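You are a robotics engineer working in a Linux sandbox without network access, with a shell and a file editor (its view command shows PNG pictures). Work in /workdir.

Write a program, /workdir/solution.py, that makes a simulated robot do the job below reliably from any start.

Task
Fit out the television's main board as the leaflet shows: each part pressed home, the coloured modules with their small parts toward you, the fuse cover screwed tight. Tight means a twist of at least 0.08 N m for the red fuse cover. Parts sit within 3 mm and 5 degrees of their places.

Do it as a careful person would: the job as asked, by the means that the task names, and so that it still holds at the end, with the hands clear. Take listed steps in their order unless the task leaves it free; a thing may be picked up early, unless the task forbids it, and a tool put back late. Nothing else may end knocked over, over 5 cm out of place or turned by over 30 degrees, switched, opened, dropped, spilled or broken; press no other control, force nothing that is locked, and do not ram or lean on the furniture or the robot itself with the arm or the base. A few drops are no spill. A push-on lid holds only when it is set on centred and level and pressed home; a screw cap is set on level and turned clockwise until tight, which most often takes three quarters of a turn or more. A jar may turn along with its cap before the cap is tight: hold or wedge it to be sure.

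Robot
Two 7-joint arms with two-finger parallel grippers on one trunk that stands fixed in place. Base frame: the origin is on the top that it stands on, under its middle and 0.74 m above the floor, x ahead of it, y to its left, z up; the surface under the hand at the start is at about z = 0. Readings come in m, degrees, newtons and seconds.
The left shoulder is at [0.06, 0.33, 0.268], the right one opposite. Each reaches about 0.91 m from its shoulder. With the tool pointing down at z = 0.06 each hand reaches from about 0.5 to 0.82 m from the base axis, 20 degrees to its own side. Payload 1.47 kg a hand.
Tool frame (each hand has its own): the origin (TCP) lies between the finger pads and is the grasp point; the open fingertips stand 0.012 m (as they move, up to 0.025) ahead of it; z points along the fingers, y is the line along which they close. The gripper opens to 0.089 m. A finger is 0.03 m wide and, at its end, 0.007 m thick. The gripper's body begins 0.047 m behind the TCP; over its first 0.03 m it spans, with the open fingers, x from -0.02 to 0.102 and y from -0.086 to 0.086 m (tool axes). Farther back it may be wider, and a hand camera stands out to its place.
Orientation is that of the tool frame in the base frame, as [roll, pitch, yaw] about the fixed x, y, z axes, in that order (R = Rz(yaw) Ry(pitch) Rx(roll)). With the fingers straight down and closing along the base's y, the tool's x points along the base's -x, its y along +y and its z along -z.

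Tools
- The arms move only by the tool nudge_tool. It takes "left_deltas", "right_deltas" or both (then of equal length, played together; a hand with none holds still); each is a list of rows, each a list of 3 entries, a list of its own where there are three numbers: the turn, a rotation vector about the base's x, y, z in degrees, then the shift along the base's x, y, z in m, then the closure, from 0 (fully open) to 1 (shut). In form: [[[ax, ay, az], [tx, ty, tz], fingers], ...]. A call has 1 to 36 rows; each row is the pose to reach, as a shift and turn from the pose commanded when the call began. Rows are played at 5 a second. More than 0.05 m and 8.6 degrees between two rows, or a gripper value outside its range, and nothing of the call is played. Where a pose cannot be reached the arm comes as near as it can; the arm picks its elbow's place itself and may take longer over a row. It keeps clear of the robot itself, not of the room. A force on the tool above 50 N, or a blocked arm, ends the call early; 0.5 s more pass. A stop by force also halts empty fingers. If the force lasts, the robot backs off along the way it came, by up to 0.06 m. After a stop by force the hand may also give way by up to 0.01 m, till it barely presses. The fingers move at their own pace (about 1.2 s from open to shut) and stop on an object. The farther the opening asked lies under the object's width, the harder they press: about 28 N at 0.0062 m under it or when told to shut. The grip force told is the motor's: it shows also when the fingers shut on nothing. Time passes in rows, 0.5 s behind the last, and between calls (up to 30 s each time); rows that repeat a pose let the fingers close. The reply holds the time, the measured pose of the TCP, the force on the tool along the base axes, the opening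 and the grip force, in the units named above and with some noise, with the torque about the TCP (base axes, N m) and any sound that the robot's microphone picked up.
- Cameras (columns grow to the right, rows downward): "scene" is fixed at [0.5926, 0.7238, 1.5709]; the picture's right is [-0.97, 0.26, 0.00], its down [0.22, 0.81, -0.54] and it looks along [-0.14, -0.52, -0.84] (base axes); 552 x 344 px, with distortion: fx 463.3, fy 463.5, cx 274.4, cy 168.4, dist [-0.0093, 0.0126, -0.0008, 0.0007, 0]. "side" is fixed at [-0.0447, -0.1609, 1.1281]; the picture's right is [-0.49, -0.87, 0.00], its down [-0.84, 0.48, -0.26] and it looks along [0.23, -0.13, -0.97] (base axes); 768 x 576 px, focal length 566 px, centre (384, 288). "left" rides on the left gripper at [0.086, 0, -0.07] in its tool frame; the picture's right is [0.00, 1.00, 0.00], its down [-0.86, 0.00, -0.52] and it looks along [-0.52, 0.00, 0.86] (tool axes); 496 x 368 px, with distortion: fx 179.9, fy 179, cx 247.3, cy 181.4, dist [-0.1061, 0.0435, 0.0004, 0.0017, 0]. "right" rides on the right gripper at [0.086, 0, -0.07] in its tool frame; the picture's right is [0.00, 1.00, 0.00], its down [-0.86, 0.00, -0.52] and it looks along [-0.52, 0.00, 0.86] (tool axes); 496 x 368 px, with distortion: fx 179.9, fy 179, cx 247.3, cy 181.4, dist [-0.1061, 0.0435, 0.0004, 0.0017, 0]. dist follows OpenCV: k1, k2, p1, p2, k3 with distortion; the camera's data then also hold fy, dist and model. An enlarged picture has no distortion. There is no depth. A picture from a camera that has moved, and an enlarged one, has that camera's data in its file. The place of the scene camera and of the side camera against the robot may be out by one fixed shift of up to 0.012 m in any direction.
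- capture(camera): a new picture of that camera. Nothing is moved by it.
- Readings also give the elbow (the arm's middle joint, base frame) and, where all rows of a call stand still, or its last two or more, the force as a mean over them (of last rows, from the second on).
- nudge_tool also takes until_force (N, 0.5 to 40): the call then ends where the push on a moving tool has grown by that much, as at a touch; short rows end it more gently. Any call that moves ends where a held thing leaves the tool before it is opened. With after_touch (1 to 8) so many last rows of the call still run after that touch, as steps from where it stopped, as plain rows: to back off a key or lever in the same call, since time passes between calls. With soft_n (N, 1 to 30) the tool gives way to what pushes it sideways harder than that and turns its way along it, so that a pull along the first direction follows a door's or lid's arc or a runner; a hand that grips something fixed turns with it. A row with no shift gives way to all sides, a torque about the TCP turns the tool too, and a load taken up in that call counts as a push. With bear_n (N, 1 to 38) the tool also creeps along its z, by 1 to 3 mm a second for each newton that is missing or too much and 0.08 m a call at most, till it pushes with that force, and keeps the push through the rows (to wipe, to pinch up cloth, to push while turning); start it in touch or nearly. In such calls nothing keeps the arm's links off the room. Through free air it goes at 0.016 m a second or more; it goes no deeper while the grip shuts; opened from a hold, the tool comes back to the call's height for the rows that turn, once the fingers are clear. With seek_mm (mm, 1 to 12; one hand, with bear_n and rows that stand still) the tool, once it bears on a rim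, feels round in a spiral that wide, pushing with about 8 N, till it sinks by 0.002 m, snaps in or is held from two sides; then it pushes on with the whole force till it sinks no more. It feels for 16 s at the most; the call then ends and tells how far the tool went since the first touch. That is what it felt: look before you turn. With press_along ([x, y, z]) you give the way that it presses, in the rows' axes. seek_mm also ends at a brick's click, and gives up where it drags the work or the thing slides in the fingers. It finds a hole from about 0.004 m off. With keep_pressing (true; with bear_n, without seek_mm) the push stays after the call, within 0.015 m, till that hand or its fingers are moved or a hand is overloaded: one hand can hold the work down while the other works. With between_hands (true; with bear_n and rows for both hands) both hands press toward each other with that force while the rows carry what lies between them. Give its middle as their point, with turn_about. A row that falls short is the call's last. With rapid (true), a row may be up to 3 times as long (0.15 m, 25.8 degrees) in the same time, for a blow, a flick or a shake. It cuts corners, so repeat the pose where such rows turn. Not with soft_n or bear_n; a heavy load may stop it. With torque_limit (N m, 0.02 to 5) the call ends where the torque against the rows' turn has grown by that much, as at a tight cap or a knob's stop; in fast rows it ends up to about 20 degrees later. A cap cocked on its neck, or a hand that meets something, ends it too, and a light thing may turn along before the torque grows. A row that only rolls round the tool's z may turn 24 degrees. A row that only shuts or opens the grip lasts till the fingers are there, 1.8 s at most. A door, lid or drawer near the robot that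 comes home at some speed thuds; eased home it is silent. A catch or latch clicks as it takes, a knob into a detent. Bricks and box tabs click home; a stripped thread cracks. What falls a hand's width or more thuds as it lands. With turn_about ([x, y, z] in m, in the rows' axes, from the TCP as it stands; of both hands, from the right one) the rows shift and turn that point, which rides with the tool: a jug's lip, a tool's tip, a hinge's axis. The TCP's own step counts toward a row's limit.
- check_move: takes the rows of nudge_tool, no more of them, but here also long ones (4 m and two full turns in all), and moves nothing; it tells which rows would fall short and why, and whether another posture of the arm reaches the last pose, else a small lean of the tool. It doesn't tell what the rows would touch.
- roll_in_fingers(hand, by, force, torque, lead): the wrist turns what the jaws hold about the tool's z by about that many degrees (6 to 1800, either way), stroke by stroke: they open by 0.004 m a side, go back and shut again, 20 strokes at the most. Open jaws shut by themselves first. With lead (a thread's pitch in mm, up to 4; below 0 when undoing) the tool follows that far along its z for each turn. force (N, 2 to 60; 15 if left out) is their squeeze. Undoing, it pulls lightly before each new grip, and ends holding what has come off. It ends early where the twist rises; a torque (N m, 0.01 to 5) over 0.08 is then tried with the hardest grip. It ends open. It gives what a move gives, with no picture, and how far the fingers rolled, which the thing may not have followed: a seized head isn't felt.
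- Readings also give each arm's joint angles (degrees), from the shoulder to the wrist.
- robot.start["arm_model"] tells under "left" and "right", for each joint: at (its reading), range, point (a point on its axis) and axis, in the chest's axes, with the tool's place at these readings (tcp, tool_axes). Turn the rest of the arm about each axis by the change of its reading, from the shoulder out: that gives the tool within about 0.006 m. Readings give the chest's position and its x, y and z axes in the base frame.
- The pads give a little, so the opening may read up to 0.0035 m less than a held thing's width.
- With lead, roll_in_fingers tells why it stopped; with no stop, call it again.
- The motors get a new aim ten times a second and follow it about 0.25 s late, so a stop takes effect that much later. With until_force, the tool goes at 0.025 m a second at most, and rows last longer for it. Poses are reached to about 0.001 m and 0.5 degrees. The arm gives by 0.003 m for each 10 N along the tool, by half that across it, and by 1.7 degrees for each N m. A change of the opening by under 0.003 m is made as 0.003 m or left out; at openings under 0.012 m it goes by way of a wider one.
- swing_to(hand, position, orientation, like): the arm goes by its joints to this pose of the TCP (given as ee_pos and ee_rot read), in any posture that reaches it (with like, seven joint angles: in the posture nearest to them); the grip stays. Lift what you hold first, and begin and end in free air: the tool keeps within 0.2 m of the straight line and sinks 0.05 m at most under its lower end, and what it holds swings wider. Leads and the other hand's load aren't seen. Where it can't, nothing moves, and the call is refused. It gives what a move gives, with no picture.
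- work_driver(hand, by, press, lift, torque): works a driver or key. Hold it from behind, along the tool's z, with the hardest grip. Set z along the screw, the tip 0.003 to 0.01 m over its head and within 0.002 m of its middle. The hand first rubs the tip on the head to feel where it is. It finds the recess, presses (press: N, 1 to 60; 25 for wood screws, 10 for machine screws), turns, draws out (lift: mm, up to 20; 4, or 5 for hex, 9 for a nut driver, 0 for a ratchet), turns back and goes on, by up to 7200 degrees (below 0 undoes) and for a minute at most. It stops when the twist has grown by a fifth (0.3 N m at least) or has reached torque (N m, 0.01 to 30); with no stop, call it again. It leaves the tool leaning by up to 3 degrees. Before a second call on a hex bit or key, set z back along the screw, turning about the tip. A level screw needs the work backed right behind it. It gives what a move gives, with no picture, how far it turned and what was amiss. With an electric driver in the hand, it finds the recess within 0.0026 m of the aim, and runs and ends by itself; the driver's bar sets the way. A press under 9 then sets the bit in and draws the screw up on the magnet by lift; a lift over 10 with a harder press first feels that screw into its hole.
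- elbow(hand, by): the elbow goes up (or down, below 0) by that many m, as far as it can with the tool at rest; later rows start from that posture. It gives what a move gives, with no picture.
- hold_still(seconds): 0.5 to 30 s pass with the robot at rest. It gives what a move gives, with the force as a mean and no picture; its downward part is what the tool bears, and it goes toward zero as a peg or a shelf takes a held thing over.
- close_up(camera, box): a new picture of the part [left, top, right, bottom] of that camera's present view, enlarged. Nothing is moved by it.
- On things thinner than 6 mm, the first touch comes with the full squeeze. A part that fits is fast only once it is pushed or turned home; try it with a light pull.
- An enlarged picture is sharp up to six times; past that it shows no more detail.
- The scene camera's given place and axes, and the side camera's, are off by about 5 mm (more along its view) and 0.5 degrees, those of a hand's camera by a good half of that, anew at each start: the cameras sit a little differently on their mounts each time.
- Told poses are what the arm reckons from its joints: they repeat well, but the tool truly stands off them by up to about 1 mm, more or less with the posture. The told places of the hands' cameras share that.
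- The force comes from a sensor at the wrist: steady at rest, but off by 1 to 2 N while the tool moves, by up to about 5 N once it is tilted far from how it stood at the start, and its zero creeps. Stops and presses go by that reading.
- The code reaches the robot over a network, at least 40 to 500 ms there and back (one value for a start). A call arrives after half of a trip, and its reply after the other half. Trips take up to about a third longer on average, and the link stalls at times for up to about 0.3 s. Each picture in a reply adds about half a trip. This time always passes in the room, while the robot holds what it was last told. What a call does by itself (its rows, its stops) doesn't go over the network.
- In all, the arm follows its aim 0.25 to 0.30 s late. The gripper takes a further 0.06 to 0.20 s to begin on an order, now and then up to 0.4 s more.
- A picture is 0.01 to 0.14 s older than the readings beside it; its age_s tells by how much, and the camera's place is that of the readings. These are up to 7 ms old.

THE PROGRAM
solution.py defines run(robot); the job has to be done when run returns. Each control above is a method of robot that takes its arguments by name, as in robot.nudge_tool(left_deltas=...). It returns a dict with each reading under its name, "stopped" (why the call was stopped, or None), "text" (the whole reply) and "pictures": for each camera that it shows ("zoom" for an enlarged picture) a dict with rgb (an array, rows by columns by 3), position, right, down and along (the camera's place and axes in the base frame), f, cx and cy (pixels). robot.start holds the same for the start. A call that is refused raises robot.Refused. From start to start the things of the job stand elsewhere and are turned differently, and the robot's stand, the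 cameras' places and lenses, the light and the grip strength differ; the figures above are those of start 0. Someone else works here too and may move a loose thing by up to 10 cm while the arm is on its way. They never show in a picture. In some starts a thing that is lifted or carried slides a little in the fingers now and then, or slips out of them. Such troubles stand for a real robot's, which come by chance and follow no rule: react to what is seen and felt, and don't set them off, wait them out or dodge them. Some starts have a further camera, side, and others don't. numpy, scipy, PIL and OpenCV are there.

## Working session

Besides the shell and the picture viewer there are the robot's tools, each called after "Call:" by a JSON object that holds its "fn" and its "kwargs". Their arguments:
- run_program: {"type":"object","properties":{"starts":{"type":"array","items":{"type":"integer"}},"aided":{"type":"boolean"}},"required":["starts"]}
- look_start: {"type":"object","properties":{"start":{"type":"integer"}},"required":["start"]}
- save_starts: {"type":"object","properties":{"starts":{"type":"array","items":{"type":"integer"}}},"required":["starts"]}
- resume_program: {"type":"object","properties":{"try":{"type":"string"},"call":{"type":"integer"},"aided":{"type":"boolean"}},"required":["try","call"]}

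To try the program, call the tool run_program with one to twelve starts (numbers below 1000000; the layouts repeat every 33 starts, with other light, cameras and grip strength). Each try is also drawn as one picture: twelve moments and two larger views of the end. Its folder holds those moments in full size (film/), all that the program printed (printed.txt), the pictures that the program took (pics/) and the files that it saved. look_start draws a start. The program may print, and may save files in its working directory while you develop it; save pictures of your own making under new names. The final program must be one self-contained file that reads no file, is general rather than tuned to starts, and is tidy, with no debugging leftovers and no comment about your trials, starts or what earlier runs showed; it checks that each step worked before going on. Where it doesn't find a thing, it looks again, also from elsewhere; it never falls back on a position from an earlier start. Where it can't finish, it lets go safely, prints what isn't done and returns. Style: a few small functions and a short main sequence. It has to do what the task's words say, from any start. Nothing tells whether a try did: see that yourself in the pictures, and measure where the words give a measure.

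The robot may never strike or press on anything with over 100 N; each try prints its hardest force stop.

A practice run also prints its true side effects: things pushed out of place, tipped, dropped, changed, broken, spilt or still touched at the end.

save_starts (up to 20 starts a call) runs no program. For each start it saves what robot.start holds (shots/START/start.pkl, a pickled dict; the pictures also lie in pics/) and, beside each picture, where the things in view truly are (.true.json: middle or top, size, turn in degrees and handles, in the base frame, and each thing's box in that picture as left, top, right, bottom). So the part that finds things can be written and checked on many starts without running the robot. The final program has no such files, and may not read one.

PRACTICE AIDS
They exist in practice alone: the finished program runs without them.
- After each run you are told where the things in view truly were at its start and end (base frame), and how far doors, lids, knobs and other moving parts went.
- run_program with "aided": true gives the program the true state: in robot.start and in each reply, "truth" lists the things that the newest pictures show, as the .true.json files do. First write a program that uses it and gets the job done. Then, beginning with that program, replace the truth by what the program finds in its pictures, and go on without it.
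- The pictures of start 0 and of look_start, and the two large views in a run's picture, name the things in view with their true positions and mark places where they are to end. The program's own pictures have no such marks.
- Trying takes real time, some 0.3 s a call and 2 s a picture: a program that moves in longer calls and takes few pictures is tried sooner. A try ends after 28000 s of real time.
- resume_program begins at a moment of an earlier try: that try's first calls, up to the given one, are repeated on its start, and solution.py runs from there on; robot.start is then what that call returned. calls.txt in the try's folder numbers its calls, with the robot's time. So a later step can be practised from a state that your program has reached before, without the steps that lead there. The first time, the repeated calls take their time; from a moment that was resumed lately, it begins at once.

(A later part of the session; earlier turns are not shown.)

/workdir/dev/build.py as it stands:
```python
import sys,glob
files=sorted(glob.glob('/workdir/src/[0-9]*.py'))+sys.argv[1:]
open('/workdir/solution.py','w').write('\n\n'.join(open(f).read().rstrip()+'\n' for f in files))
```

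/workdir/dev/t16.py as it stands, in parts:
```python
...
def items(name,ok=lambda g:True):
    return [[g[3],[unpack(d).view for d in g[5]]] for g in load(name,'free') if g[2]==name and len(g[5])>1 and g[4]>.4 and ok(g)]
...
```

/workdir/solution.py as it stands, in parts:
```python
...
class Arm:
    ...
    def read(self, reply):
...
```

```bash
cd /workdir; cat src/60_plan.py src/70_handle.py
```

```text
# ---------------------------------------------------------------- planning how to move a part

PAD = 30 * MM
STEEPEST = 76           # degrees that the tool may lean as it takes or leaves a part on the bench
ASIDE = 3               # in place of a number of stopovers: the part is only to be got out into the open
PATIENCE = 2500         # how many stances are weighed for one kind of move
COLUMN = np.array([0, 6, 12, 20, 30, 42, 56, 75]) * MM
BARE_BENCH = Obstacles([([block(WOOD, 4000, 4000, (-40, 0))], np.eye(4))], [])


def lean_of(T):
    return angle(T[..., :3, 2], -Z)


def contact_patch(corners):
    """A part's width along y, and a grid over what flat fingers touch on both of those sides."""
    sides = [corners[sign * corners[:, 1] > (sign * corners[:, 1]).max() - 0.6 * MM] for sign in (1, -1)]
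    low, high = np.max([side.min(0) for side in sides], 0), np.min([side.max(0) for side in sides], 0)
    xs, zs = (np.linspace(low[k], high[k], 2 + int((high[k] - low[k]) / (2 * MM))) for k in (0, 2))
    return round(np.ptp(corners[:, 1]), 4), lattice(xs, [(low[1] + high[1]) / 2], zs)


def grips(kind):
    """Firm ways to take a part: the tool's pose in its frame, the width held, a cost and a number for the direction."""
    frames = [*(kind.spins[:6] if kind.round else (np.eye(4), turn(Z, 90))), turn(X, 90)]
    holds = [(frame, kind) for frame in frames] + [(np.eye(4), handle) for handle in kind.handles]
    for direction, ((frame, body), lean, flip) in enumerate(itertools.product(holds, range(0, 360, 15), (0, 180))):
        width, patch = contact_patch(body.corners @ frame[:3, :3])
        axes, way = (turn(Y, lean) @ turn(Z, flip))[:3, :3], frame[:3, :3]
        if body is not kind and axes[2, 2] < -0.3:
            continue
        points, middle = patch @ axes, kind.middle @ way @ axes
        places = [(points[:, 0].mean() + aside, points[:, 2].min() + depth)
                  for aside, depth, _ in lattice((0, 6, -6), (9, 12, 15, 19, 24)) * MM]
        if kind.thin and way[0, 0] > 0.99:
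            places += corner_places(body.half[0], patch, axes)
        for x, tip in places:
            held = points[(np.abs(points[:, 0] - x) < PAD / 2) & (points[:, 2] < tip)]
            firm = np.sqrt(held.var(0).sum()) if len(held) else 0
            if firm > (1.5 if kind.thin else 2) * MM and tip < points[:, 2].max() + 9 * MM:
                cost = 3 * MM / firm + 12 * np.linalg.norm(held.mean(0) - middle)
                cost += 20 * abs(x - points[:, 0].mean())
                yield frame @ pose(axes @ [x, points[0, 1], tip - tip_ahead(width)], axes), width, cost, direction


def corner_places(depth, patch, axes):
    """Where the fingers' ends are, along the tool's x and z, when a corner of them all but meets the bench.

    That is how a thin part that lies flat is taken.
    """
    down = X * np.sign(axes[0, 2])
    corners = lattice([down[0] * (depth - 1.1 * MM)], [0], np.unique(patch[:, 2])) @ axes
    return [(x - np.sign(down @ axes[:, 0]) * (PAD + MM) / 2, tip) for x, _, tip in corners]


def pinches(kind, T):
    """Makeshift ways to take a part where it lies, from any heading, given as for grips."""
    for direction, (yaw, lean, _) in enumerate(lattice(range(0, 360, 10), range(-60, 61, 15))):
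        axes = T[:3, :3].T @ (turn(Z, yaw) @ DOWN @ turn(Y, lean))[:3, :3]
        width, middle = np.ceil(np.ptp(kind.corners @ axes[:, 1]) / (2 * MM)) * 2 * MM, kind.middle @ axes
        for aside, beyond, _ in lattice((0, 6, -6, 12, -12), (8, 4, 2) if kind.thin else (8, 3, -2)) * MM:
            cost = 10 * (width - 2 * kind.half.min()) + 30 * abs(aside) + 40 * (8 * MM - beyond)
            if width < WIDEST - 14 * MM:
                yield pose(axes @ (middle + [aside, 0, beyond - tip_ahead(width)]), axes), width, cost, direction


def leeway_for(kind, stopovers):
    """The least clearance for the fingers."""
    return (0.7 if stopovers == ASIDE or kind.thin else 2) * MM


def squeeze(obstacles, poses, widths, least):
    """How tight it is to come down to each tool pose and shut there (inf if too tight), and the opening to come with."""
    costs, openings = np.full(len(poses), np.inf), np.zeros(len(poses))
    for width in np.unique(widths):
        some = np.flatnonzero((widths == width) & (lean_of(poses) < STEEPEST) & (np.abs(poses[:, 2, 1]) < 0.6))
        gaps = obstacles.hand_gaps(poses[some], hand_balls(width))
        for play, extra in ((1.5 * MM + least, 0.4), (7 * MM, 0)):
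            for height in COLUMN:
                some, gaps = some[gaps > least], gaps[gaps > least]
                gaps = np.minimum(gaps, obstacles.hand_gaps(backed_off(poses[some], height), hand_balls(width + 2 * play)))
            cost = np.where(gaps > least, extra + 80 * np.maximum(0, 5 * MM - gaps), np.inf)
            better = cost < costs[some]
            costs[some[better]], openings[some[better]] = cost[better], width + 2 * play
    return costs, openings


@dataclass
class Grasp:
    tool: np.ndarray    # the tool's pose in the part's frame
    width: float


@dataclass
class Stance:
    cost: float
    joints: np.ndarray  # the posture at cruising height
    opening: float
    pose: np.ndarray    # of the part


@dataclass
class Move:
    arm: Arm
    grasp: Grasp
    take: Stance
    put: Stance
    stopovers: int      # how often the part has still to be taken anew


def stopover_rests(kind):
    """How a part is left on the bench at its last stopover and at an earlier one; thin parts topple from their feet."""
    if not kind.thin:
        return UPRIGHT, LYING[:2] + UPRIGHT
    return LYING[:2], LYING[:2] if kind.round else UPSIDE_DOWN


@cache
def grip_table(kind):
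    """The grips' columns, and how tight each is on a bare bench at either stopover."""
    tools, widths, costs, directions = map(np.array, zip(*grips(kind)))

    def tightness(poses):
        level = np.where(np.abs(poses[:, 2, 1]) < 0.3, 0, np.inf)
        return squeeze(BARE_BENCH, poses, widths, leeway_for(kind, 1))[0] + (lean_of(poses) / 110) ** 2 + level

    return tools, widths, costs, directions, [np.min([tightness(T @ tools) for T in resting(kind, [0 * Z], rests, 360)], 0)
                                              for rests in stopover_rests(kind)]


def open_spots(cell, part, seat, whim):
    """A few places on the bench with room all round, near the part's way to its seat and far from nooks it could roll into."""
    places = apply(cell.board, lattice(np.arange(-330, 380, 20), np.arange(-520, 480, 20)) * MM) * [1, 1, 0]
    things = Obstacles([(STAND, np.eye(4)), (SURROUNDS + TRAYS + FRAME, cell.board), (LEAFLET, cell.leaflet),
                        *cell.hulls(but=part)], MAST)
    room = things.gaps(places[:, None] + 5 * MM * Z, np.array([part.kind.radius + 15 * MM]))
    nooks = np.vstack([apply(cell.leaflet, LEAFLET_ENDS), apply(cell.board, CLUTTER)])
    costs = (12 * (FAR - room) + 10 * (room < 0) + 15 * np.maximum(0, 0.17 - places[:, 0])
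             + 2.5 * np.maximum(0, 0.24 - cdist(places, nooks).min(1)) + 0.3 * whim * RNG.random(len(room))
             + 0.6 * cdist(places, [part.middle, seat[:3, 3]]).sum(1))
    for _ in range(14):
        spot = places[costs.argmin()]
        costs[np.linalg.norm(places - spot, axis=1) < 70 * MM] = np.inf
        yield spot


class Planner:
    """Finds how to bring a part to its seat, by way of other rests on the bench where one grasp won't do.

    With some whim it strays from the best choices, so that a second attempt differs from the first.
    """

    def __init__(self, cell, part, seat, whim):
        kind = self.kind = part.kind
        self.cell, self.start, self.whim = cell, part.pose, whim
        self.obstacles = {arm: cell.obstacles(arm, cell.hulls(but=part)) for arm in cell.arms}
        self.things = Obstacles(cell.fixtures() + cell.hulls(but=part), MAST)
        tools, widths, costs, directions, tight = grip_table(kind)
        upright, seated = lean_of(tools) < kind.lean, costs + np.inf
        seated[upright] = (lean_of(tools[upright]) / 22) ** 2 + np.min(
            [squeeze(self.things, T @ tools[upright], widths[upright], 2 * MM)[0] for T in seat @ kind.spins], 0)
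        costs = costs + whim * RNG.random(len(costs))
        self.grips = [(tools, widths, costs + extra, directions) for extra in (seated, *tight)]
        spots = list(open_spots(cell, part, seat, whim))
        self.goals = [seat @ kind.spins, *(resting(kind, spots, rests, 30)
                                           for rests in (*stopover_rests(kind), [pose(axes=part.pose[:3, :3])]))]
        self.onwards, self.patience = {}, 0

    def onward(self, stop, stopovers):
        """The next move from one of the goals that leave so many stopovers, or None."""
        if (stop, stopovers) not in self.onwards:
            self.onwards[stop, stopovers] = self.move(self.goals[stopovers][stop], stopovers - 1, enough=1)
        return self.onwards[stop, stopovers]

    def stance(self, arm, T, grasp, tight, opening, near):
        """How the arm comes down to the part's pose T from the posture near; None if it can't."""
        self.patience -= 1
        hand = hand_balls(opening)
        top = self.cell.aloft(T @ grasp.tool, hand_balls(opening, apply(inverse(grasp.tool), self.kind.corners[::3])))
        gap = self.obstacles[arm].hand_gaps([top], hand)[0]
        if gap > 4 * MM and not arm.shuns(top) and not arm.shuns(T @ grasp.tool):
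            reach = reachable(arm.side, [top, T @ grasp.tool], hand, self.obstacles[arm], near)
            return reach and Stance(tight + reach[0] + 150 * max(0, SAFE - gap), reach[1], opening, T)

    def delivery(self, arm, grasp, near, stopovers):
        """The best stance to end a carry with, or None."""
        if self.patience < 0:
            return None
        goals = self.goals[stopovers]
        tools = goals @ grasp.tool
        fit = np.flatnonzero(np.abs(tools[:, 2, 1]) < 0.3)
        widths = np.full(len(fit), grasp.width)
        tight, openings = squeeze(self.things, tools[fit], widths, leeway_for(self.kind, stopovers))
        tight += 0.6 * fit / len(goals) * (stopovers > 0)
        stances = []
        for k in np.argsort(tight)[:min(60, np.isfinite(tight).sum())]:
            stance = self.stance(arm, goals[fit[k]], grasp, tight[k], openings[k], near)
            if stance and (stopovers != 2 or self.onward(fit[k], 2)):
                stances.append((stance, fit[k]))
            if len(stances) >= (12, 10, 2, 6)[stopovers]:
                break
        stances.sort(key=lambda option: option[0].cost)
        return next((stance for stance, stop in stances if stopovers != 1 or self.onward(stop, 1)), None)

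    def move(self, start, stopovers, enough):
        """The best move from the pose start after which the part has to be taken anew so many times, or None."""
        if self.patience < 0:
            return None
        table = self.grips[stopovers] if stopovers < ASIDE else [np.array(c) for c in zip(*pinches(self.kind, start))]
        tools, widths, costs, directions = (column[np.isfinite(table[2])] for column in table)
        poses = start @ tools
        tight, openings = squeeze(self.things, poses, widths, leeway_for(self.kind, stopovers))
        costs = costs + tight + (lean_of(poses) / 70) ** 2 + 2 * poses[:, 2, 1] ** 2
        order = np.argsort(costs + self.whim * RNG.random(len(costs)))[:np.isfinite(tight).sum()]
        order = order[np.sort(np.unique(directions[order], return_index=True)[1])]
        takes = []
        for k, arm in itertools.product(order, self.cell.arms):
            grasp = Grasp(tools[k], widths[k])
            if len(takes) < 8 and (take := self.stance(arm, start, grasp, costs[k], openings[k], arm.joints)):
                takes.append((take, arm, grasp))
        moves = (Move(arm, grasp, take, put, stopovers) for take, arm, grasp in sorted(takes, key=lambda take: take[0].cost)
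                 if (put := self.delivery(arm, grasp, take.joints, stopovers)))
        return min(itertools.islice(moves, enough), key=lambda move: move.take.cost + move.put.cost, default=None)

    def first_move(self, options=(0, 1, 2, ASIDE)):
        for stopovers in options:
            self.patience = PATIENCE
            if move := self.move(self.start, stopovers, enough=(4, 2, 1, 2)[stopovers]):
                return move
        return None

    def move_on(self, arm, options=(0, 1, 2, ASIDE)):
        """Where the arm should bring the part that it holds already."""
        for stopovers in options:
            self.patience = PATIENCE
            if stopovers or lean_of(arm.grasp.tool) < self.kind.lean + 8:
                if put := self.delivery(arm, arm.grasp, arm.joints, stopovers):
                    return Move(arm, arm.grasp, None, put, stopovers)
        return None
# ---------------------------------------------------------------- carrying a part

GIVE = 0.3 * MM         # how far the arm gives for each newton
SLIDES = lattice((0, 4, -4), (0, 5, -5), (0, 7, -7))[1:]        # mm along the tool's x and z, degrees about its y


def sight_of(cell, arm, part):
    return Sight(cell.view(arm, around(part.middle, part.kind.radius + 18 * MM)), cell.bodies(part))


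def take(cell, part, move):
    """Go to the part, make sure that it is still there, and grip it."""
    arm, kind, grasp = move.arm, part.kind, move.grasp
    cell.travel(arm, move.take.joints)
    arm.set_opening(WIDEST)
    sights = [sight_of(cell, arm, part)]
    fingers = apply(part.pose @ grasp.tool, finger_balls(WIDEST)[:, :3])
    height = apply(part.pose, kind.corners)[:, 2].max() - fingers[:, 2].min() + 15 * MM
    arm.set_opening(move.take.opening)
    arm.feel_way(backed_off(part.pose @ grasp.tool, height))
    sights.append(sight_of(cell, arm, part))
    T, support = align(kind.solids, part.pose, sights, spread([2, 2, 1], [1.5, 1.5, 3]), (2.5, 1.2, 0.8))
    if support < BARELY_SEEN or not colours_agree(kind, T, sights[1:]):
        raise Setback(f"the {kind.name} isn't where it was")
    part.pose = unspun(kind, T, part.pose)
    arm.feel_way(part.pose @ grasp.tool)
    tool = centred(inverse(part.pose) @ arm.tcp, grasp.tool)
    arm.set_opening(0)
    firm = -4.5 * MM < arm.opening - grasp.width < 1.5 * MM
    if not firm and not (move.stopovers == ASIDE and arm.opening > kind.half.min()):
        arm.set_opening(move.take.opening)
        raise Setback(f"the fingers didn't close well on the {kind.name}")
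    arm.part, arm.grasp = part, Grasp(tool, grasp.width if firm else arm.opening)


def centred(tool, planned):
    """The grasp once the fingers have squared the part up between them."""
    step = step_between(planned, tool)
    closing = planned[:3, 1]
    return displaced(planned, np.r_[step[:3] - closing * (step[:3] @ closing), closing * (step[3:] @ closing)])


def lift(cell, arm):
    """Raise the part to cruising height, after drawing it away from a wall or from under the board's edge if need be."""
    hand = arm.hand()
    eaves = Obstacles([(FRAME[:1] + WALLS, cell.board), (STAND, np.eye(4)), (LEAFLET, cell.leaflet)], MAST)

    def room(T):
        return eaves.hand_gaps([raised(T, height) for height in COLUMN[1:]], hand).min()

    if room(arm.tcp) < 3 * MM:
        shifts = [pose(20 * MM * turn(Z, heading)[:3, 0] + 1 * MM * Z) for heading in range(0, 360, 30)]
        arm.feel_way(max((shift @ arm.tcp for shift in shifts), key=room), force=12)
    cell.rise(arm, until_force=25)


def check_hold(cell, arm):
    """See how the part sits in the fingers, since it may have slid."""
    part, kind, axes = arm.part, arm.part.kind, arm.tcp[:3, :3]
    part.pose = expected = arm.tcp @ inverse(arm.grasp.tool)
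    sights, pivot = [sight_of(cell, arm, part)], arm.tcp[:3, 3] + 15 * MM * axes[:, 2] - expected[:3, 3]

    def fit(start, odds, leeway=([3, 0.4, 3], [0.4, 6, 0.4]), reaches=(3, 1.5, 0.8, 0.5)):
        T, support = align(kind.solids, start, sights, spread(*leeway, axes, pivot), reaches)
        slide = np.linalg.norm(apply(T, kind.corners) - apply(expected, kind.corners), axis=1).mean()
        return support + odds - 0.01 * slide / MM, T

    coloured = climb(kind.skin, expected[None], sights, spread([4, 0, 4], [0, 8, 0], axes), keeps=(1,) * 7)[0]
    fits = [fit(expected, 0.06, ([0.6, 0.4, 0.6], [0.4, 1.5, 0.4]), (1.5, 0.8, 0.5)), fit(expected, 0), fit(coloured, 0),
            *(fit(displaced(expected, spread([x, 0, z], [0, tip, 0], axes, pivot).sum(1)), -0.045) for x, z, tip in SLIDES)]
    part.pose = unspun(kind, max(fits, key=lambda fit: fit[0])[1], expected)
    arm.grasp = Grasp(inverse(part.pose) @ arm.tcp, arm.grasp.width)


def touch_down(arm, floor, pace):
    """Go down till something is felt, to the height floor at most; returns the force as it read before."""
    rest = arm.force
    arm.slide(raised(arm.tcp, floor - arm.tcp[2, 3]), pace, until_force=2.5)
    arm.shift(0 * Z)
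    return rest


def let_go(cell, arm, opening, rest):
    """Take the push off, open the fingers and lift the hand away."""
    arm.shift(Z * max(0, arm.force[2] - rest[2] - 1) * GIVE)
    part, arm.part = arm.part, None
    part.pose = arm.tcp @ inverse(arm.grasp.tool)
    arm.set_opening(opening)
    cell.rise(arm)


def set_down(cell, arm, put):
    """Carry the part to a place on the bench and leave it there."""
    cell.travel(arm, put.joints)
    check_hold(cell, arm)
    tool = put.pose @ arm.grasp.tool
    arm.feel_way(cell.aloft(tool, arm.hand(), laden=True))
    arm.feel_way(raised(tool, 5 * MM))
    let_go(cell, arm, put.opening, touch_down(arm, tool[2, 3] - 7 * MM, 1 * MM))
```

```bash
cd /workdir; cat src/75_fasten.py src/80_job.py src/90_main.py; cat dev/hooks.py; cat dev/sum.sh
```

```text
# ---------------------------------------------------------------- making a part fast

FITTED = np.array([3 * MM, 3 * MM, 5])      # how far a part may be from its seat: across, in height and in degrees
# Where to feel for a socket, along the fingers' faces and across them; a part's place is surer across them.
FEELERS = np.array(sorted(lattice(range(-3, 4), range(-2, 3)), key=lambda at: np.hypot(at[0], 2.1 * at[1]))) * 1.1 * MM


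def socket_sight(cell, arm, seat):
    sight = Sight(cell.view(arm, around(seat[:3, 3] + 8 * MM * Z, 70 * MM)), cell.bodies(arm.part))
    sight.add([(arm.part.kind.solids, arm.tcp @ inverse(arm.grasp.tool))])
    return sight


def line_up(cell, arm, seat, sights):
    """Bring the part just over its socket; returns the tool's pose once the part is home."""
    kind = arm.part.kind
    height = (kind.mouth - kind.seat) * MM
    arm.feel_way(raised(seat @ arm.grasp.tool, height + 14 * MM))
    check_hold(cell, arm)
    sights, pivot = [*sights, socket_sight(cell, arm, seat)], seat[:3, 3] - cell.board[:3, 3]
    board, support = max((align(BOARD, cell.board, sights, spread(shift, 0.15, pivot=pivot), reaches)
                          for shift, reaches in ((1.2, (2, 1, 0.6)), (2.5, (4, 2, 1, 0.6)))), key=lambda fit: fit[1])
    if support < BARELY_SEEN:
        raise Setback(f"the socket for the {kind.name} isn't to be seen")
    home = pose(apply(board @ inverse(cell.board), seat[:3, 3]), seat[:3, :3]) @ arm.grasp.tool
    arm.feel_way(raised(home, height + 4 * MM))
    return home


def press(arm, rest, floor, force, rim=np.inf):
    """Push on in small steps, yielding sideways, till a snap, that force or the height floor; then take the push off.

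    A part that stands fast above the height rim has missed its socket, and isn't forced.
    """
    start, ordered, touch = arm.tcp[:3, 3], np.zeros(3), arm.tcp[2, 3]
    while not arm.snapped and (push := arm.force[2] - rest[2]) < force and arm.tcp[2, 3] > floor:
        if push < 4:
            touch = arm.tcp[2, 3]
        if push > max(6, 0.37 * force) and arm.tcp[2, 3] > max(rim, touch - 1 * MM):
            break
        step = (0.25 * MM * (arm.force - rest) + 0.6 * (start - arm.tcp[:3, 3])) * [1, 1, 0] - 2 * MM * Z
        arm.shift(step)
        ordered += step
        if arm.stopped:
            return
    arm.shift(arm.tcp[:3, 3] - start - ordered)


def push_in(arm, home, offsets, gently):
    """Press the part down at each offset in turn till it enters its socket; returns the force as it reads at rest."""
    kind = arm.part.kind
    floor, inside = home[2, 3] - 3 * MM, home[2, 3] + kind.entry * MM
    for offset in offsets @ [np.cross(home[:3, 1], Z), home[:3, 1] * [1, 1, 0], Z]:
        arm.slide(pose(offset + (arm.tcp[2, 3] - home[2, 3]) * Z) @ home)
        rest = touch_down(arm, floor, 2 * MM)
        press(arm, rest, floor, kind.push, inside if gently else np.inf)
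        if arm.snapped or arm.tcp[2, 3] < inside:
            break
        arm.shift(4 * MM * Z)
    return rest


def insert(cell, arm, put):
    """Carry the part to its socket and make it fast there, or leave it standing there to be pressed or screwed home."""
    part, kind = arm.part, arm.part.kind
    cell.travel(arm, put.joints)
    sights, arm.snapped = [socket_sight(cell, arm, put.pose)], False
    for attempt, feelers in enumerate((11, 1, 23, 5)):
        home = line_up(cell, arm, put.pose, sights)
        rest = push_in(arm, home, FEELERS[:feelers], gently=attempt % 2 == 0 or not kind.snaps)
        done = arm.tcp[2, 3] < home[2, 3] + kind.entry * MM
        if kind.snaps:
            done = arm.snapped or done and attempt >= (3 if kind in MODULES.values() else 1)
        if done:
            let_go(cell, arm, put.opening, rest)
            part.pose = put.pose
            part.home = arm.snapped if kind.snaps else kind is not COVER and looks_seated(cell, arm, part)
            return
        cell.rise(arm, until_force=25)
    raise Setback(f"the {kind.name} doesn't go in")


def misfit(kind, T, seat):
    """How far a pose is from the seat: across and in height, and in degrees."""
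    T = unspun(kind, T, seat)
    step = min((step_between(seat @ spin, T) for spin in kind.spins), key=lambda step: step[3:] @ step[3:])
    return np.array([np.linalg.norm(step[:2]), abs(step[2]), np.degrees(np.linalg.norm(step[3:]))])


def looks_seated(cell, arm, part):
    """Whether the hand's camera, from where it is, sees the part in its place rather than perched on a rim."""
    kind, sights = part.kind, [sight_of(cell, arm, part)]
    starts = [part.pose, *(raised(part.pose, 3 * MM) @ turn(axis, 6) for axis in (X, -X, Y, -Y))]
    (T, support), *perched = (align(kind.solids, T, sights, spread([1, 1, 2], 2), (2.5, 1.2, 0.8)) for T in starts)
    return (support > max(BARELY_SEEN, *(other - 0.2 for _, other in perched))
            and colours_agree(kind, T, sights) and (misfit(kind, T, part.pose) < FITTED).all())


def press_with_fingertips(cell, part, seat):
    """Press home a part that stands in its socket; tells whether it went all the way."""
    hand, top, options = hand_balls(0.0), apply(seat, 2 * part.kind.middle) + tip_ahead(0) * Z, []
    for arm, yaw in itertools.product(cell.arms, range(0, 360, 30)):
        T, obstacles = pose(top) @ turn(Z, yaw) @ DOWN, cell.obstacles(arm, cell.hulls(but=part))
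        if obstacles.hand_gaps([T], hand)[0] > 2 * MM:
            if reach := reachable(arm.side, [cell.aloft(T, hand), T], hand, obstacles, arm.joints):
                options.append((*reach, arm, T))
    if not options:
        return False
    _, joints, arm, T = min(options, key=lambda option: option[0])
    cell.travel(arm, joints)
    arm.set_opening(0)
    arm.feel_way(raised(T, part.pose[2, 3] - seat[2, 3] + 6 * MM))
    arm.snapped = False
    press(arm, touch_down(arm, top[2] - 3 * MM, 2 * MM), top[2] - 3 * MM, part.kind.push + 3)
    down = arm.snapped or abs(arm.tcp[2, 3] - top[2]) < 2 * MM
    cell.rise(arm)
    return down


def tighten(cell, part, seat):
    """Screw down the cover that stands on its holder; tells whether it came tight in its place."""
    part.pose = raised(seat, part.pose[2, 3] - seat[2, 3])
    if not (move := Planner(cell, part, seat, 0).first_move([0])):
        raise Setback(f"the {part.kind.name} can't be got at")
    take(cell, part, move)
    arm = move.arm
    arm.part, part.pose = None, seat
    with suppress(Setback):
        for _ in range(3):
            arm.call("roll_in_fingers", hand=arm.side, by=1500, force=20, torque=0.14, lead=2)
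            if arm.stopped:
                break
    tight = "torque asked for" in (arm.stopped or "")
    arm.set_opening(move.take.opening)
    cell.rise(arm)
    return tight and looks_seated(cell, arm, part)
# ---------------------------------------------------------------- the job

def deliver(cell, part, move, seat, whim):
    """Bring the held part where the move ends, or else somewhere safe; the hand is empty afterwards."""
    arm = move.arm
    for attempt in range(1, 6):
        try:
            lift(cell, arm)
            return (set_down if move.stopovers else insert)(cell, arm, move.put)
        except Setback:
            if not arm.part:
                raise
            move = Planner(cell, part, seat, whim + attempt).move_on(arm, (0, 1, 2, ASIDE)[attempt // 2:]) or move
    let_go(cell, arm, arm.opening + 8 * MM, touch_down(arm, 0, 5 * MM))
    raise Setback(f"the {part.kind.name} can't be brought anywhere")


def carry(cell, part, move, seat, whim):
    """Make the move, unless there is no way to the part; if it goes wrong, the part's place is no longer known."""
    try:
        take(cell, part, move)
        deliver(cell, part, move, seat, whim)
    except NoWay:
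        pass
    except Setback:
        cell.forget(part)
        raise


def make_room(cell, part, seat, whim):
    """Put aside a loose neighbour that hems the part in."""
    for other in sorted(cell.loose(), key=lambda other: np.linalg.norm(other.middle - part.middle))[1:4]:
        if np.linalg.norm(other.middle - part.middle) < 0.13:
            other = confirm(cell, other)
            if move := Planner(cell, other, seat, whim).first_move([ASIDE]):
                carry(cell, other, move, seat, whim)
                return confirm(cell, other)
    raise Setback(f"the {part.kind.name} can't be got at")


def fetch(cell, kind, seat, whim):
    """Bring a part of that kind home, in as many moves as it takes."""
    part = min(cell.loose(kind), key=lambda part: np.linalg.norm(part.middle - seat[:3, 3]) + 0.3 * whim * RNG.random())
    play, pressed = [4 * MM, (kind.mouth - kind.seat + 1.5) * MM, 10 if kind.snaps else 4], False
    for _ in range(8):
        part = confirm(cell, part)
        in_socket = (misfit(kind, part.pose, seat) < play).all()
        if in_socket and kind is COVER:
            part.home = tighten(cell, part, seat)
        elif in_socket and not pressed:
            pressed, part.home = True, press_with_fingertips(cell, part, seat)
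        elif move := Planner(cell, part, seat, whim).first_move():
            carry(cell, part, move, seat, whim)
        else:
            make_room(cell, part, seat, whim)
        if part.home:
            part.pose = seat
            return
    raise Setback(f"the {kind.name} won't stay where it is put")


def fit(cell, kind, seat):
    """Do one step of the leaflet; after a setback, look round afresh and try again."""
    troubles = []
    while len(troubles) < 16 and sum(isinstance(trouble, NotFound) for trouble in troubles) < 4:
        if len(troubles) % 4 == 0:
            for arm in cell.arms:
                arm.barred.clear()
        try:
            if troubles or not cell.loose(kind):
                survey(cell, kind, seat)
            return fetch(cell, kind, seat, whim=0.3 * min(10, len(troubles)))
        except Setback as setback:
            troubles.append(setback)
    raise troubles[-1]


def get_bearings(cell):
    for _ in range(3):
        try:
            locate_bench(cell)
            leaflet = inverse(cell.board) @ cell.leaflet
            boards = [calibrate(cell, arm) for arm in cell.arms]
            cell.board = displaced(boards[0], step_between(*boards) / 2)
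            cell.leaflet = cell.board @ leaflet
            for arm, board in zip(cell.arms, boards):
                arm.offset += (cell.board - board)[:3, 3]
            return
        except Setback as setback:
            trouble = setback
    raise trouble
def run(robot):
    cell, steps = Cell(robot), list(STEPS)
    try:
        get_bearings(cell)
        while steps:
            kind, at = steps[0]
            fit(cell, kind, cell.board @ pose(np.r_[at, kind.seat] * MM))
            steps.pop(0)
    except Setback as setback:
        print(f"Stopped: {setback}. Not fitted: {', '.join(kind.name for kind, _ in steps)}.")
    for arm in cell.arms:
        with suppress(Setback):
            cell.park(arm)
# dev only: logging and recording
import sys,time,os,pickle,traceback,functools,re
np.set_printoptions(precision=1,suppress=True,linewidth=220)
REPLAY=globals().get('REPLAY')
LOG=open('log.txt' if not REPLAY else '/tmp/replay.log','w'); NOW=[0,0]; TRUTH={}; TRACE=[]
START=int(os.getcwd().split('start')[-1]) if not REPLAY else REPLAY-132000
def P(*a): print('%4d %5.0f'%tuple(NOW),*a,file=LOG,flush=True)
def S6(A,B,axes=np.eye(3)): s=step_between(A,B); return np.r_[s[:3]@axes*1e3,np.degrees(s[3:]@axes)]
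def PS(T,k): return '%s z%s y%s'%(apply(T,k.middle)*1e3,(T[:3,2]*100).round().astype(int),(T[:3,1]*100).round().astype(int))
class Recorder:
    def __init__(s,robot):
        s.r=robot; s.Refused=robot.Refused; s.start=robot.start; s.f=open('rec.pkl','wb') if not REPLAY else None; s.dump(('start',{},s.slim(robot.start,True)))
    def slim(s,r,all=False):
        r=dict(r); r['pictures']={k:{**p,'rgb':cv2.imencode('.png',p['rgb'])[1]} for k,p in r.get('pictures',{}).items() if all or k=='zoom'} if s.f else {}
        return r
    def dump(s,x):
        if s.f: pickle.dump(x,s.f); s.f.flush()
    def __getattr__(s,name):
        def f(**kw):
            try: r=getattr(s.r,name)(**kw)
            except s.Refused as e:
                NOW[0]+=1; s.dump((name,kw,str(e))); P('   REFUSED',name,str(e)[:150]); raise
            NOW[0]+=1; NOW[1]=r.get('t',NOW[1]); s.dump((name,kw,s.slim(r)))
            TRUTH['last']=r.get('truth',[])
            h=[l for l in r.get('text','').split('\n') if l.startswith('heard') and l!='heard: snap']
            if h or (r.get('stopped') and 'as much as was asked' not in r['stopped']): P('   .',name,str(r.get('stopped'))[:75],h)
            if name=='roll_in_fingers' or 'seek_mm' in kw: P('   text',re.sub(r'\n(left|right|chest|t:)[^\n]*','','\n'+r['text']).replace('\n',' | ')[:300])
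            return r
        return f
def near_truth(part):
    ts=[t for t in TRUTH.get('last',[]) if np.linalg.norm(np.array(t['centre'])-part.middle)<.02]
    return ' '.join('T[%s %s %s %s %s]'%(t['name'][:6],(part.middle-t['centre'])*1e3,t['yaw'],t['tilt'],t['foot_top_z']) for t in ts)
def wrap(name,after=None,before=None,owner=None):
    f=getattr(owner,name) if owner else globals()[name]
    def g(*a,**k):
        pre=before(*a,**k) if before else None; t=time.process_time()
        r=f(*a,**k)
        if after:
            m=after(r,pre,*a,**k)
            if m is not None: P(name+('(%.0fs)'%(time.process_time()-t))*(time.process_time()-t>1.5),m)
        return r
    setattr(owner,name,g) if owner else globals().__setitem__(name,g)
ALIGNS=[]
wrap('align',lambda r,p,*a,**k:ALIGNS.append(r))
wrap('locate_bench',lambda r,p,c:'%s leaflet %s'%(c.board[:3,3]*1e3,(inverse(c.board)@c.leaflet)[:3,3]*1e3))
wrap('calibrate',lambda r,p,c,a:'%s mount %s board %s'%(a.side,S6(np.eye(4),a.mount),S6(np.eye(4),c.board)))
wrap('survey',lambda r,p,c,*a:'missing %s '%[k.name for k in missing(c)]+'; '.join('%s %s'%(q.kind.name[:6],(q.middle*1e3).round().astype(int)) for q in c.parts if not q.home))
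PINS=[]
wrap('pinpoint',lambda r,p,k,g,s,tumbled=False:PINS.append('%s%s:%.2f'%(k.name[:3],'*'*tumbled,r[1])))
wrap('inspect',lambda r,p,c,q,ks:'%s %s -> %s (%s)'%(q.kind.name[:9],(q.middle*1e3).round().astype(int),'NOTHING '+near_truth(q) if not r else '%s %s %s'%('' if r.kind is q.kind else 'IS '+r.kind.name,PS(r.pose,r.kind),near_truth(r)),' '.join(PINS)),lambda *a:PINS.clear())
wrap('forget',None,lambda c,q:q in c.parts and sys._getframe(2).f_code.co_name!='inspect' and P('FORGET',q.kind.name,(q.middle*1e3).round(),sys._getframe(2).f_code.co_name),owner=Cell)
def _mv(m,p,s,*a,**k): return 'NONE' if not m else '%s stopovers %d cost %.1f lean %.0f/%.0f w %.1f open %.0f/%.0f tool %s to %s'%(m.arm.side,m.stopovers,m.put.cost+(m.take.cost if m.take else 0),lean_of(s.start@m.grasp.tool),lean_of(m.put.pose@m.grasp.tool),m.grasp.width*1e3,m.take.opening*1e3 if m.take else 0,m.put.opening*1e3,m.grasp.tool[:3,3]*1e3,m.put.pose[:3,3]*1e3)
wrap('first_move',_mv,owner=Planner); wrap('move_on',_mv,owner=Planner)
wrap('take',lambda r,p,c,q,m:'  sup %.2f refined %s opening %.1f'%(ALIGNS[-1][1],S6(p,q.pose),m.arm.opening*1e3),lambda c,q,m:q.pose)
wrap('check_hold',lambda r,p,c,a:'  sup %s change %s z%s %s'%('%.2f %.2f'%(ALIGNS[-29][1],max(f[1] for f in ALIGNS[-29:])),S6(inverse(p),inverse(a.grasp.tool)),(a.part.pose[:3,2]*100).round().astype(int),near_truth(a.part)),lambda c,a:a.grasp.tool)
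wrap('line_up',lambda r,p,c,a,seat,s:(TRACE.__setitem__(slice(None),[r]),'  sup %.2f socket %s'%(ALIGNS[-1][1],(apply(ALIGNS[-1][0]@inverse(c.board),seat[:3,3])-seat[:3,3])*1e3))[1])
wrap('touch_down',lambda r,p,a,fl,*x:'  by %s force %s over floor %.1f'%(S6(p,a.tcp)[:3],a.force-r,(a.tcp[2,3]-fl)*1e3),lambda a,*x:a.tcp)
STEPLOG=[]
wrap('shift',lambda r,p,a,by:STEPLOG.append((a.tcp[:3,3],a.force)),owner=Arm)
wrap('press',lambda r,p,a,rest,fl,*x:'  %s %s xy %s left %s'%('SNAP' if a.snapped else 'nosnap',' '.join('%.1f:%.0f'%((x[2]-fl)*1e3-3,F[2]-rest[2]) for x,F in STEPLOG),(a.tcp[:2,3]-p[:2,3])*1e3,a.force-rest),lambda a,*x:(STEPLOG.clear(),a.tcp)[1])
wrap('tighten',lambda r,p,*a:'RESULT fuse cover %s'%r)
wrap('looks_seated',lambda r,p,c,a,q:'  %s sup %.2f misfit %s %s'%(r,ALIGNS[-5][1],misfit(q.kind,ALIGNS[-5][0],q.pose)*[1e3,1e3,1],near_truth(q)))
wrap('press_with_fingertips',lambda r,p,*a:str(r))
wrap('insert',lambda r,p,c,a,put:(p.kind.snaps and looks_seated(c,a,p),'RESULT %s %s'%(p.kind.name,p.home))[1],lambda c,a,put:a.part)
wrap('fit',None,lambda c,k,s:P('==== STEP',sum(q.home for q in c.parts),k.name))
_init=Setback.__init__
def _sb(s,m): _init(s,m); P('SETBACK',m)
Setback.__init__=_sb
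_run=run
def run(robot):
    t0=time.time()
    try: _run(Recorder(robot))
    except Exception: P(traceback.format_exc())
    finally: P('END wall %.0f cpu %.0f'%(time.time()-t0,time.process_time()))
#!/bin/bash
for d in runs/$1_*; do echo "== ${d: -3} $(grep 'tighten' $d/log.txt | tail -1 | awk '{print $NF}') $(grep END $d/log.txt | awk '{print $2,$5}')"; grep -E 'SETBACK|RESULT.*False|fingertips|NONE|REFUSED|Traceback|   \. ' $d/log.txt | grep -v 'fuse cover False\|roll_in\|left the tool' | sed 's/  */ /g' | cut -c1-130 | head -${2:-12}; done; python3 dev/t57.py "$1*" | grep -v cover; python3 dev/t61.py "$1*"
```

```bash
cd /workdir; python3 dev/build.py; wc solution.py; awk 'length>120{print FILENAME":"FNR": "length}' src/*.py; python3 -m pyflakes solution.py 2>&1 | head; python3 - <<'E'
import ast,re,collections
src=open('/workdir/solution.py').read()
t=ast.parse(src)
names=[]
for n in t.body:
    if isinstance(n,(ast.FunctionDef,ast.ClassDef)):
        names.append(n.name)
        if isinstance(n,ast.ClassDef):
            names+= [m.name for m in n.body if isinstance(m,ast.FunctionDef) and not m.name.startswith('__')]
    elif isinstance(n,ast.Assign):
        names+=[x.id for tg in n.targets for x in ast.walk(tg) if isinstance(x,ast.Name)]
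    elif isinstance(n,(ast.Import,ast.ImportFrom)):
        names+=[(a.asname or a.name).split('.')[0] for a in n.names]
for nm in names:
    c=len(re.findall(r'\b'+nm+r'\b',src))
    if c<2: print('unused',nm)
print([k for k,v in collections.Counter(names).items() if v>1])
# long functions
for n in ast.walk(t):
    if isinstance(n,ast.FunctionDef) and n.end_lineno-n.lineno>24: print(n.name,n.end_lineno-n.lineno+1)
# unused locals/args
for n in ast.walk(t):
    if isinstance(n,ast.FunctionDef):
        st={x.id for x in ast.walk(n) if isinstance(x,ast.Name) and isinstance(x.ctx,ast.Store)}|{a.arg for a in n.args.args}
        ld={x.id for x in ast.walk(n) if isinstance(x,ast.Name) and isinstance(x.ctx,ast.Load)}
        u=st-ld-{'_','self'}
        if u: print('unused local',n.name,u)
        sh=st&set(names)-{'_'}
        sh={s for s in sh if s in [m.name for m in t.body if isinstance(m,ast.FunctionDef)]}
        if sh: print('shadows',n.name,sh)
E
grep -n "open(\|print(\|truth\|start [0-9]\|trial\|debug" solution.py
```

```text
  2012  13122 101732 solution.py
src/15_models.py:92: 121
src/15_models.py:118: 122
src/25_clearance.py:43: 126
src/30_vision.py:98: 121
src/30_vision.py:122: 121
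src/35_search.py:199: 125
src/40_motion.py:69: 124
src/40_motion.py:132: 122
src/50_cell.py:6: 122
src/50_cell.py:81: 122
src/55_survey.py:31: 121
src/55_survey.py:72: 122
src/60_plan.py:73: 121
src/60_plan.py:81: 123
src/60_plan.py:127: 123
src/60_plan.py:132: 127
src/60_plan.py:221: 124
src/70_handle.py:44: 121
src/70_handle.py:69: 121
src/70_handle.py:70: 124
python3.13: No module named pyflakes
unused run
['judge']
find_way 41
travel 26
shadows spin {'angle'}
shadows find_way {'raised'}
shadows grounded {'fit'}
shadows backed_off {'raised'}
shadows misfit {'spin'}
shadows link_gaps {'limbs'}
shadows __init__ {'limbs'}
shadows score {'fit'}
shadows delivery {'fit'}
shadows move {'take'}
795:        trials = np.repeat(poses[np.argsort(-gains)[:keep]], 14, axis=0)
796:        steps = RNG.normal(size=(len(trials), 6)) @ leeway.T * 0.78 ** stage
799:        arms = trials[:, :3, :3] @ skin.points.mean(0)
800:        trials[:, :3, 3] += steps[:, :3] + arms - np.einsum("nij,nj->ni", turns, arms)
801:        trials[:, :3, :3] = turns @ trials[:, :3, :3]
802:        gains = judge(skin, trials, sights)[0].reshape(-1, 14)
803:        poses, gains = trials[gains.argmax(1) + np.arange(0, len(trials), 14)], gains.max(1)
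2009:        print(f"Stopped: {setback}. Not fitted: {', '.join(kind.name for kind, _ in steps)}.")
```

```bash
cd /workdir; cp -r src /tmp/src_031; cat dev/edit.py; sed -n 1,80p dev/rec.py; ls runs | tail -12; df -h /workdir | tail -1
```

```text
def sub(f,a,b):
    s=open('/workdir/src/'+f).read(); assert s.count(a)==1,(f,a,s.count(a)); open('/workdir/src/'+f,'w').write(s.replace(a,b))
def between(f,a,b,new):
    s=open('/workdir/src/'+f).read(); i=s.index(a); j=s.index(b,i) if b else len(s); open('/workdir/src/'+f,'w').write(s[:i]+new+s[j:])
import pickle,cv2,numpy as np,glob
def records(run):
    f=open(glob.glob(f'/workdir/runs/{run}')[0]+'/rec.pkl','rb'); out=[]
    while True:
        try: out.append(pickle.load(f))
        except EOFError: return out
def unslim(r):
    return {**r,'pictures':{k:{**p,'rgb':cv2.imdecode(p['rgb'],1)} for k,p in r['pictures'].items()}}
class Stop(BaseException): pass
class Replay:
    class Refused(Exception): pass
    def __init__(s,run,until=10**9): s.R=records(run); s.start=unslim(s.R[0][2]); s.k=0; s.until=until
    def __getattr__(s,name):
        def f(**kw):
            s.k+=1
            if s.k>=len(s.R) or s.k>s.until or s.R[s.k][0]!=name: raise Stop(s.k)
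            r=s.R[s.k][2]
            if isinstance(r,str): raise s.Refused(r)
            return unslim(r)
        return f
def replay(run,until=10**9,patch=None):
    """Runs the try's own program on its replies; returns its globals, with the calls of some functions in CALLS."""
    G={'REPLAY':int(run.split('start')[1])+33*4*1000,'__name__':'sol'}
    import sys,types; m=types.ModuleType('sol'); m.__dict__.update(G); sys.modules['sol']=m; G=m.__dict__
    exec(compile(open(f'/workdir/runs/{run}/solution.py').read(),'sol','exec'),G)
    if patch: patch(G)
    try: G['run'](Replay(run,until))
    except Stop as e: G['STOPPED']=e
    return G
030_start24
030_start3
030_start8
030_start9
031_start454
031_start455
031_start456
031_start457
031_start458
031_start459
031_start460
031_start461
/dev/vda        252G   17G   65G  21% /
```

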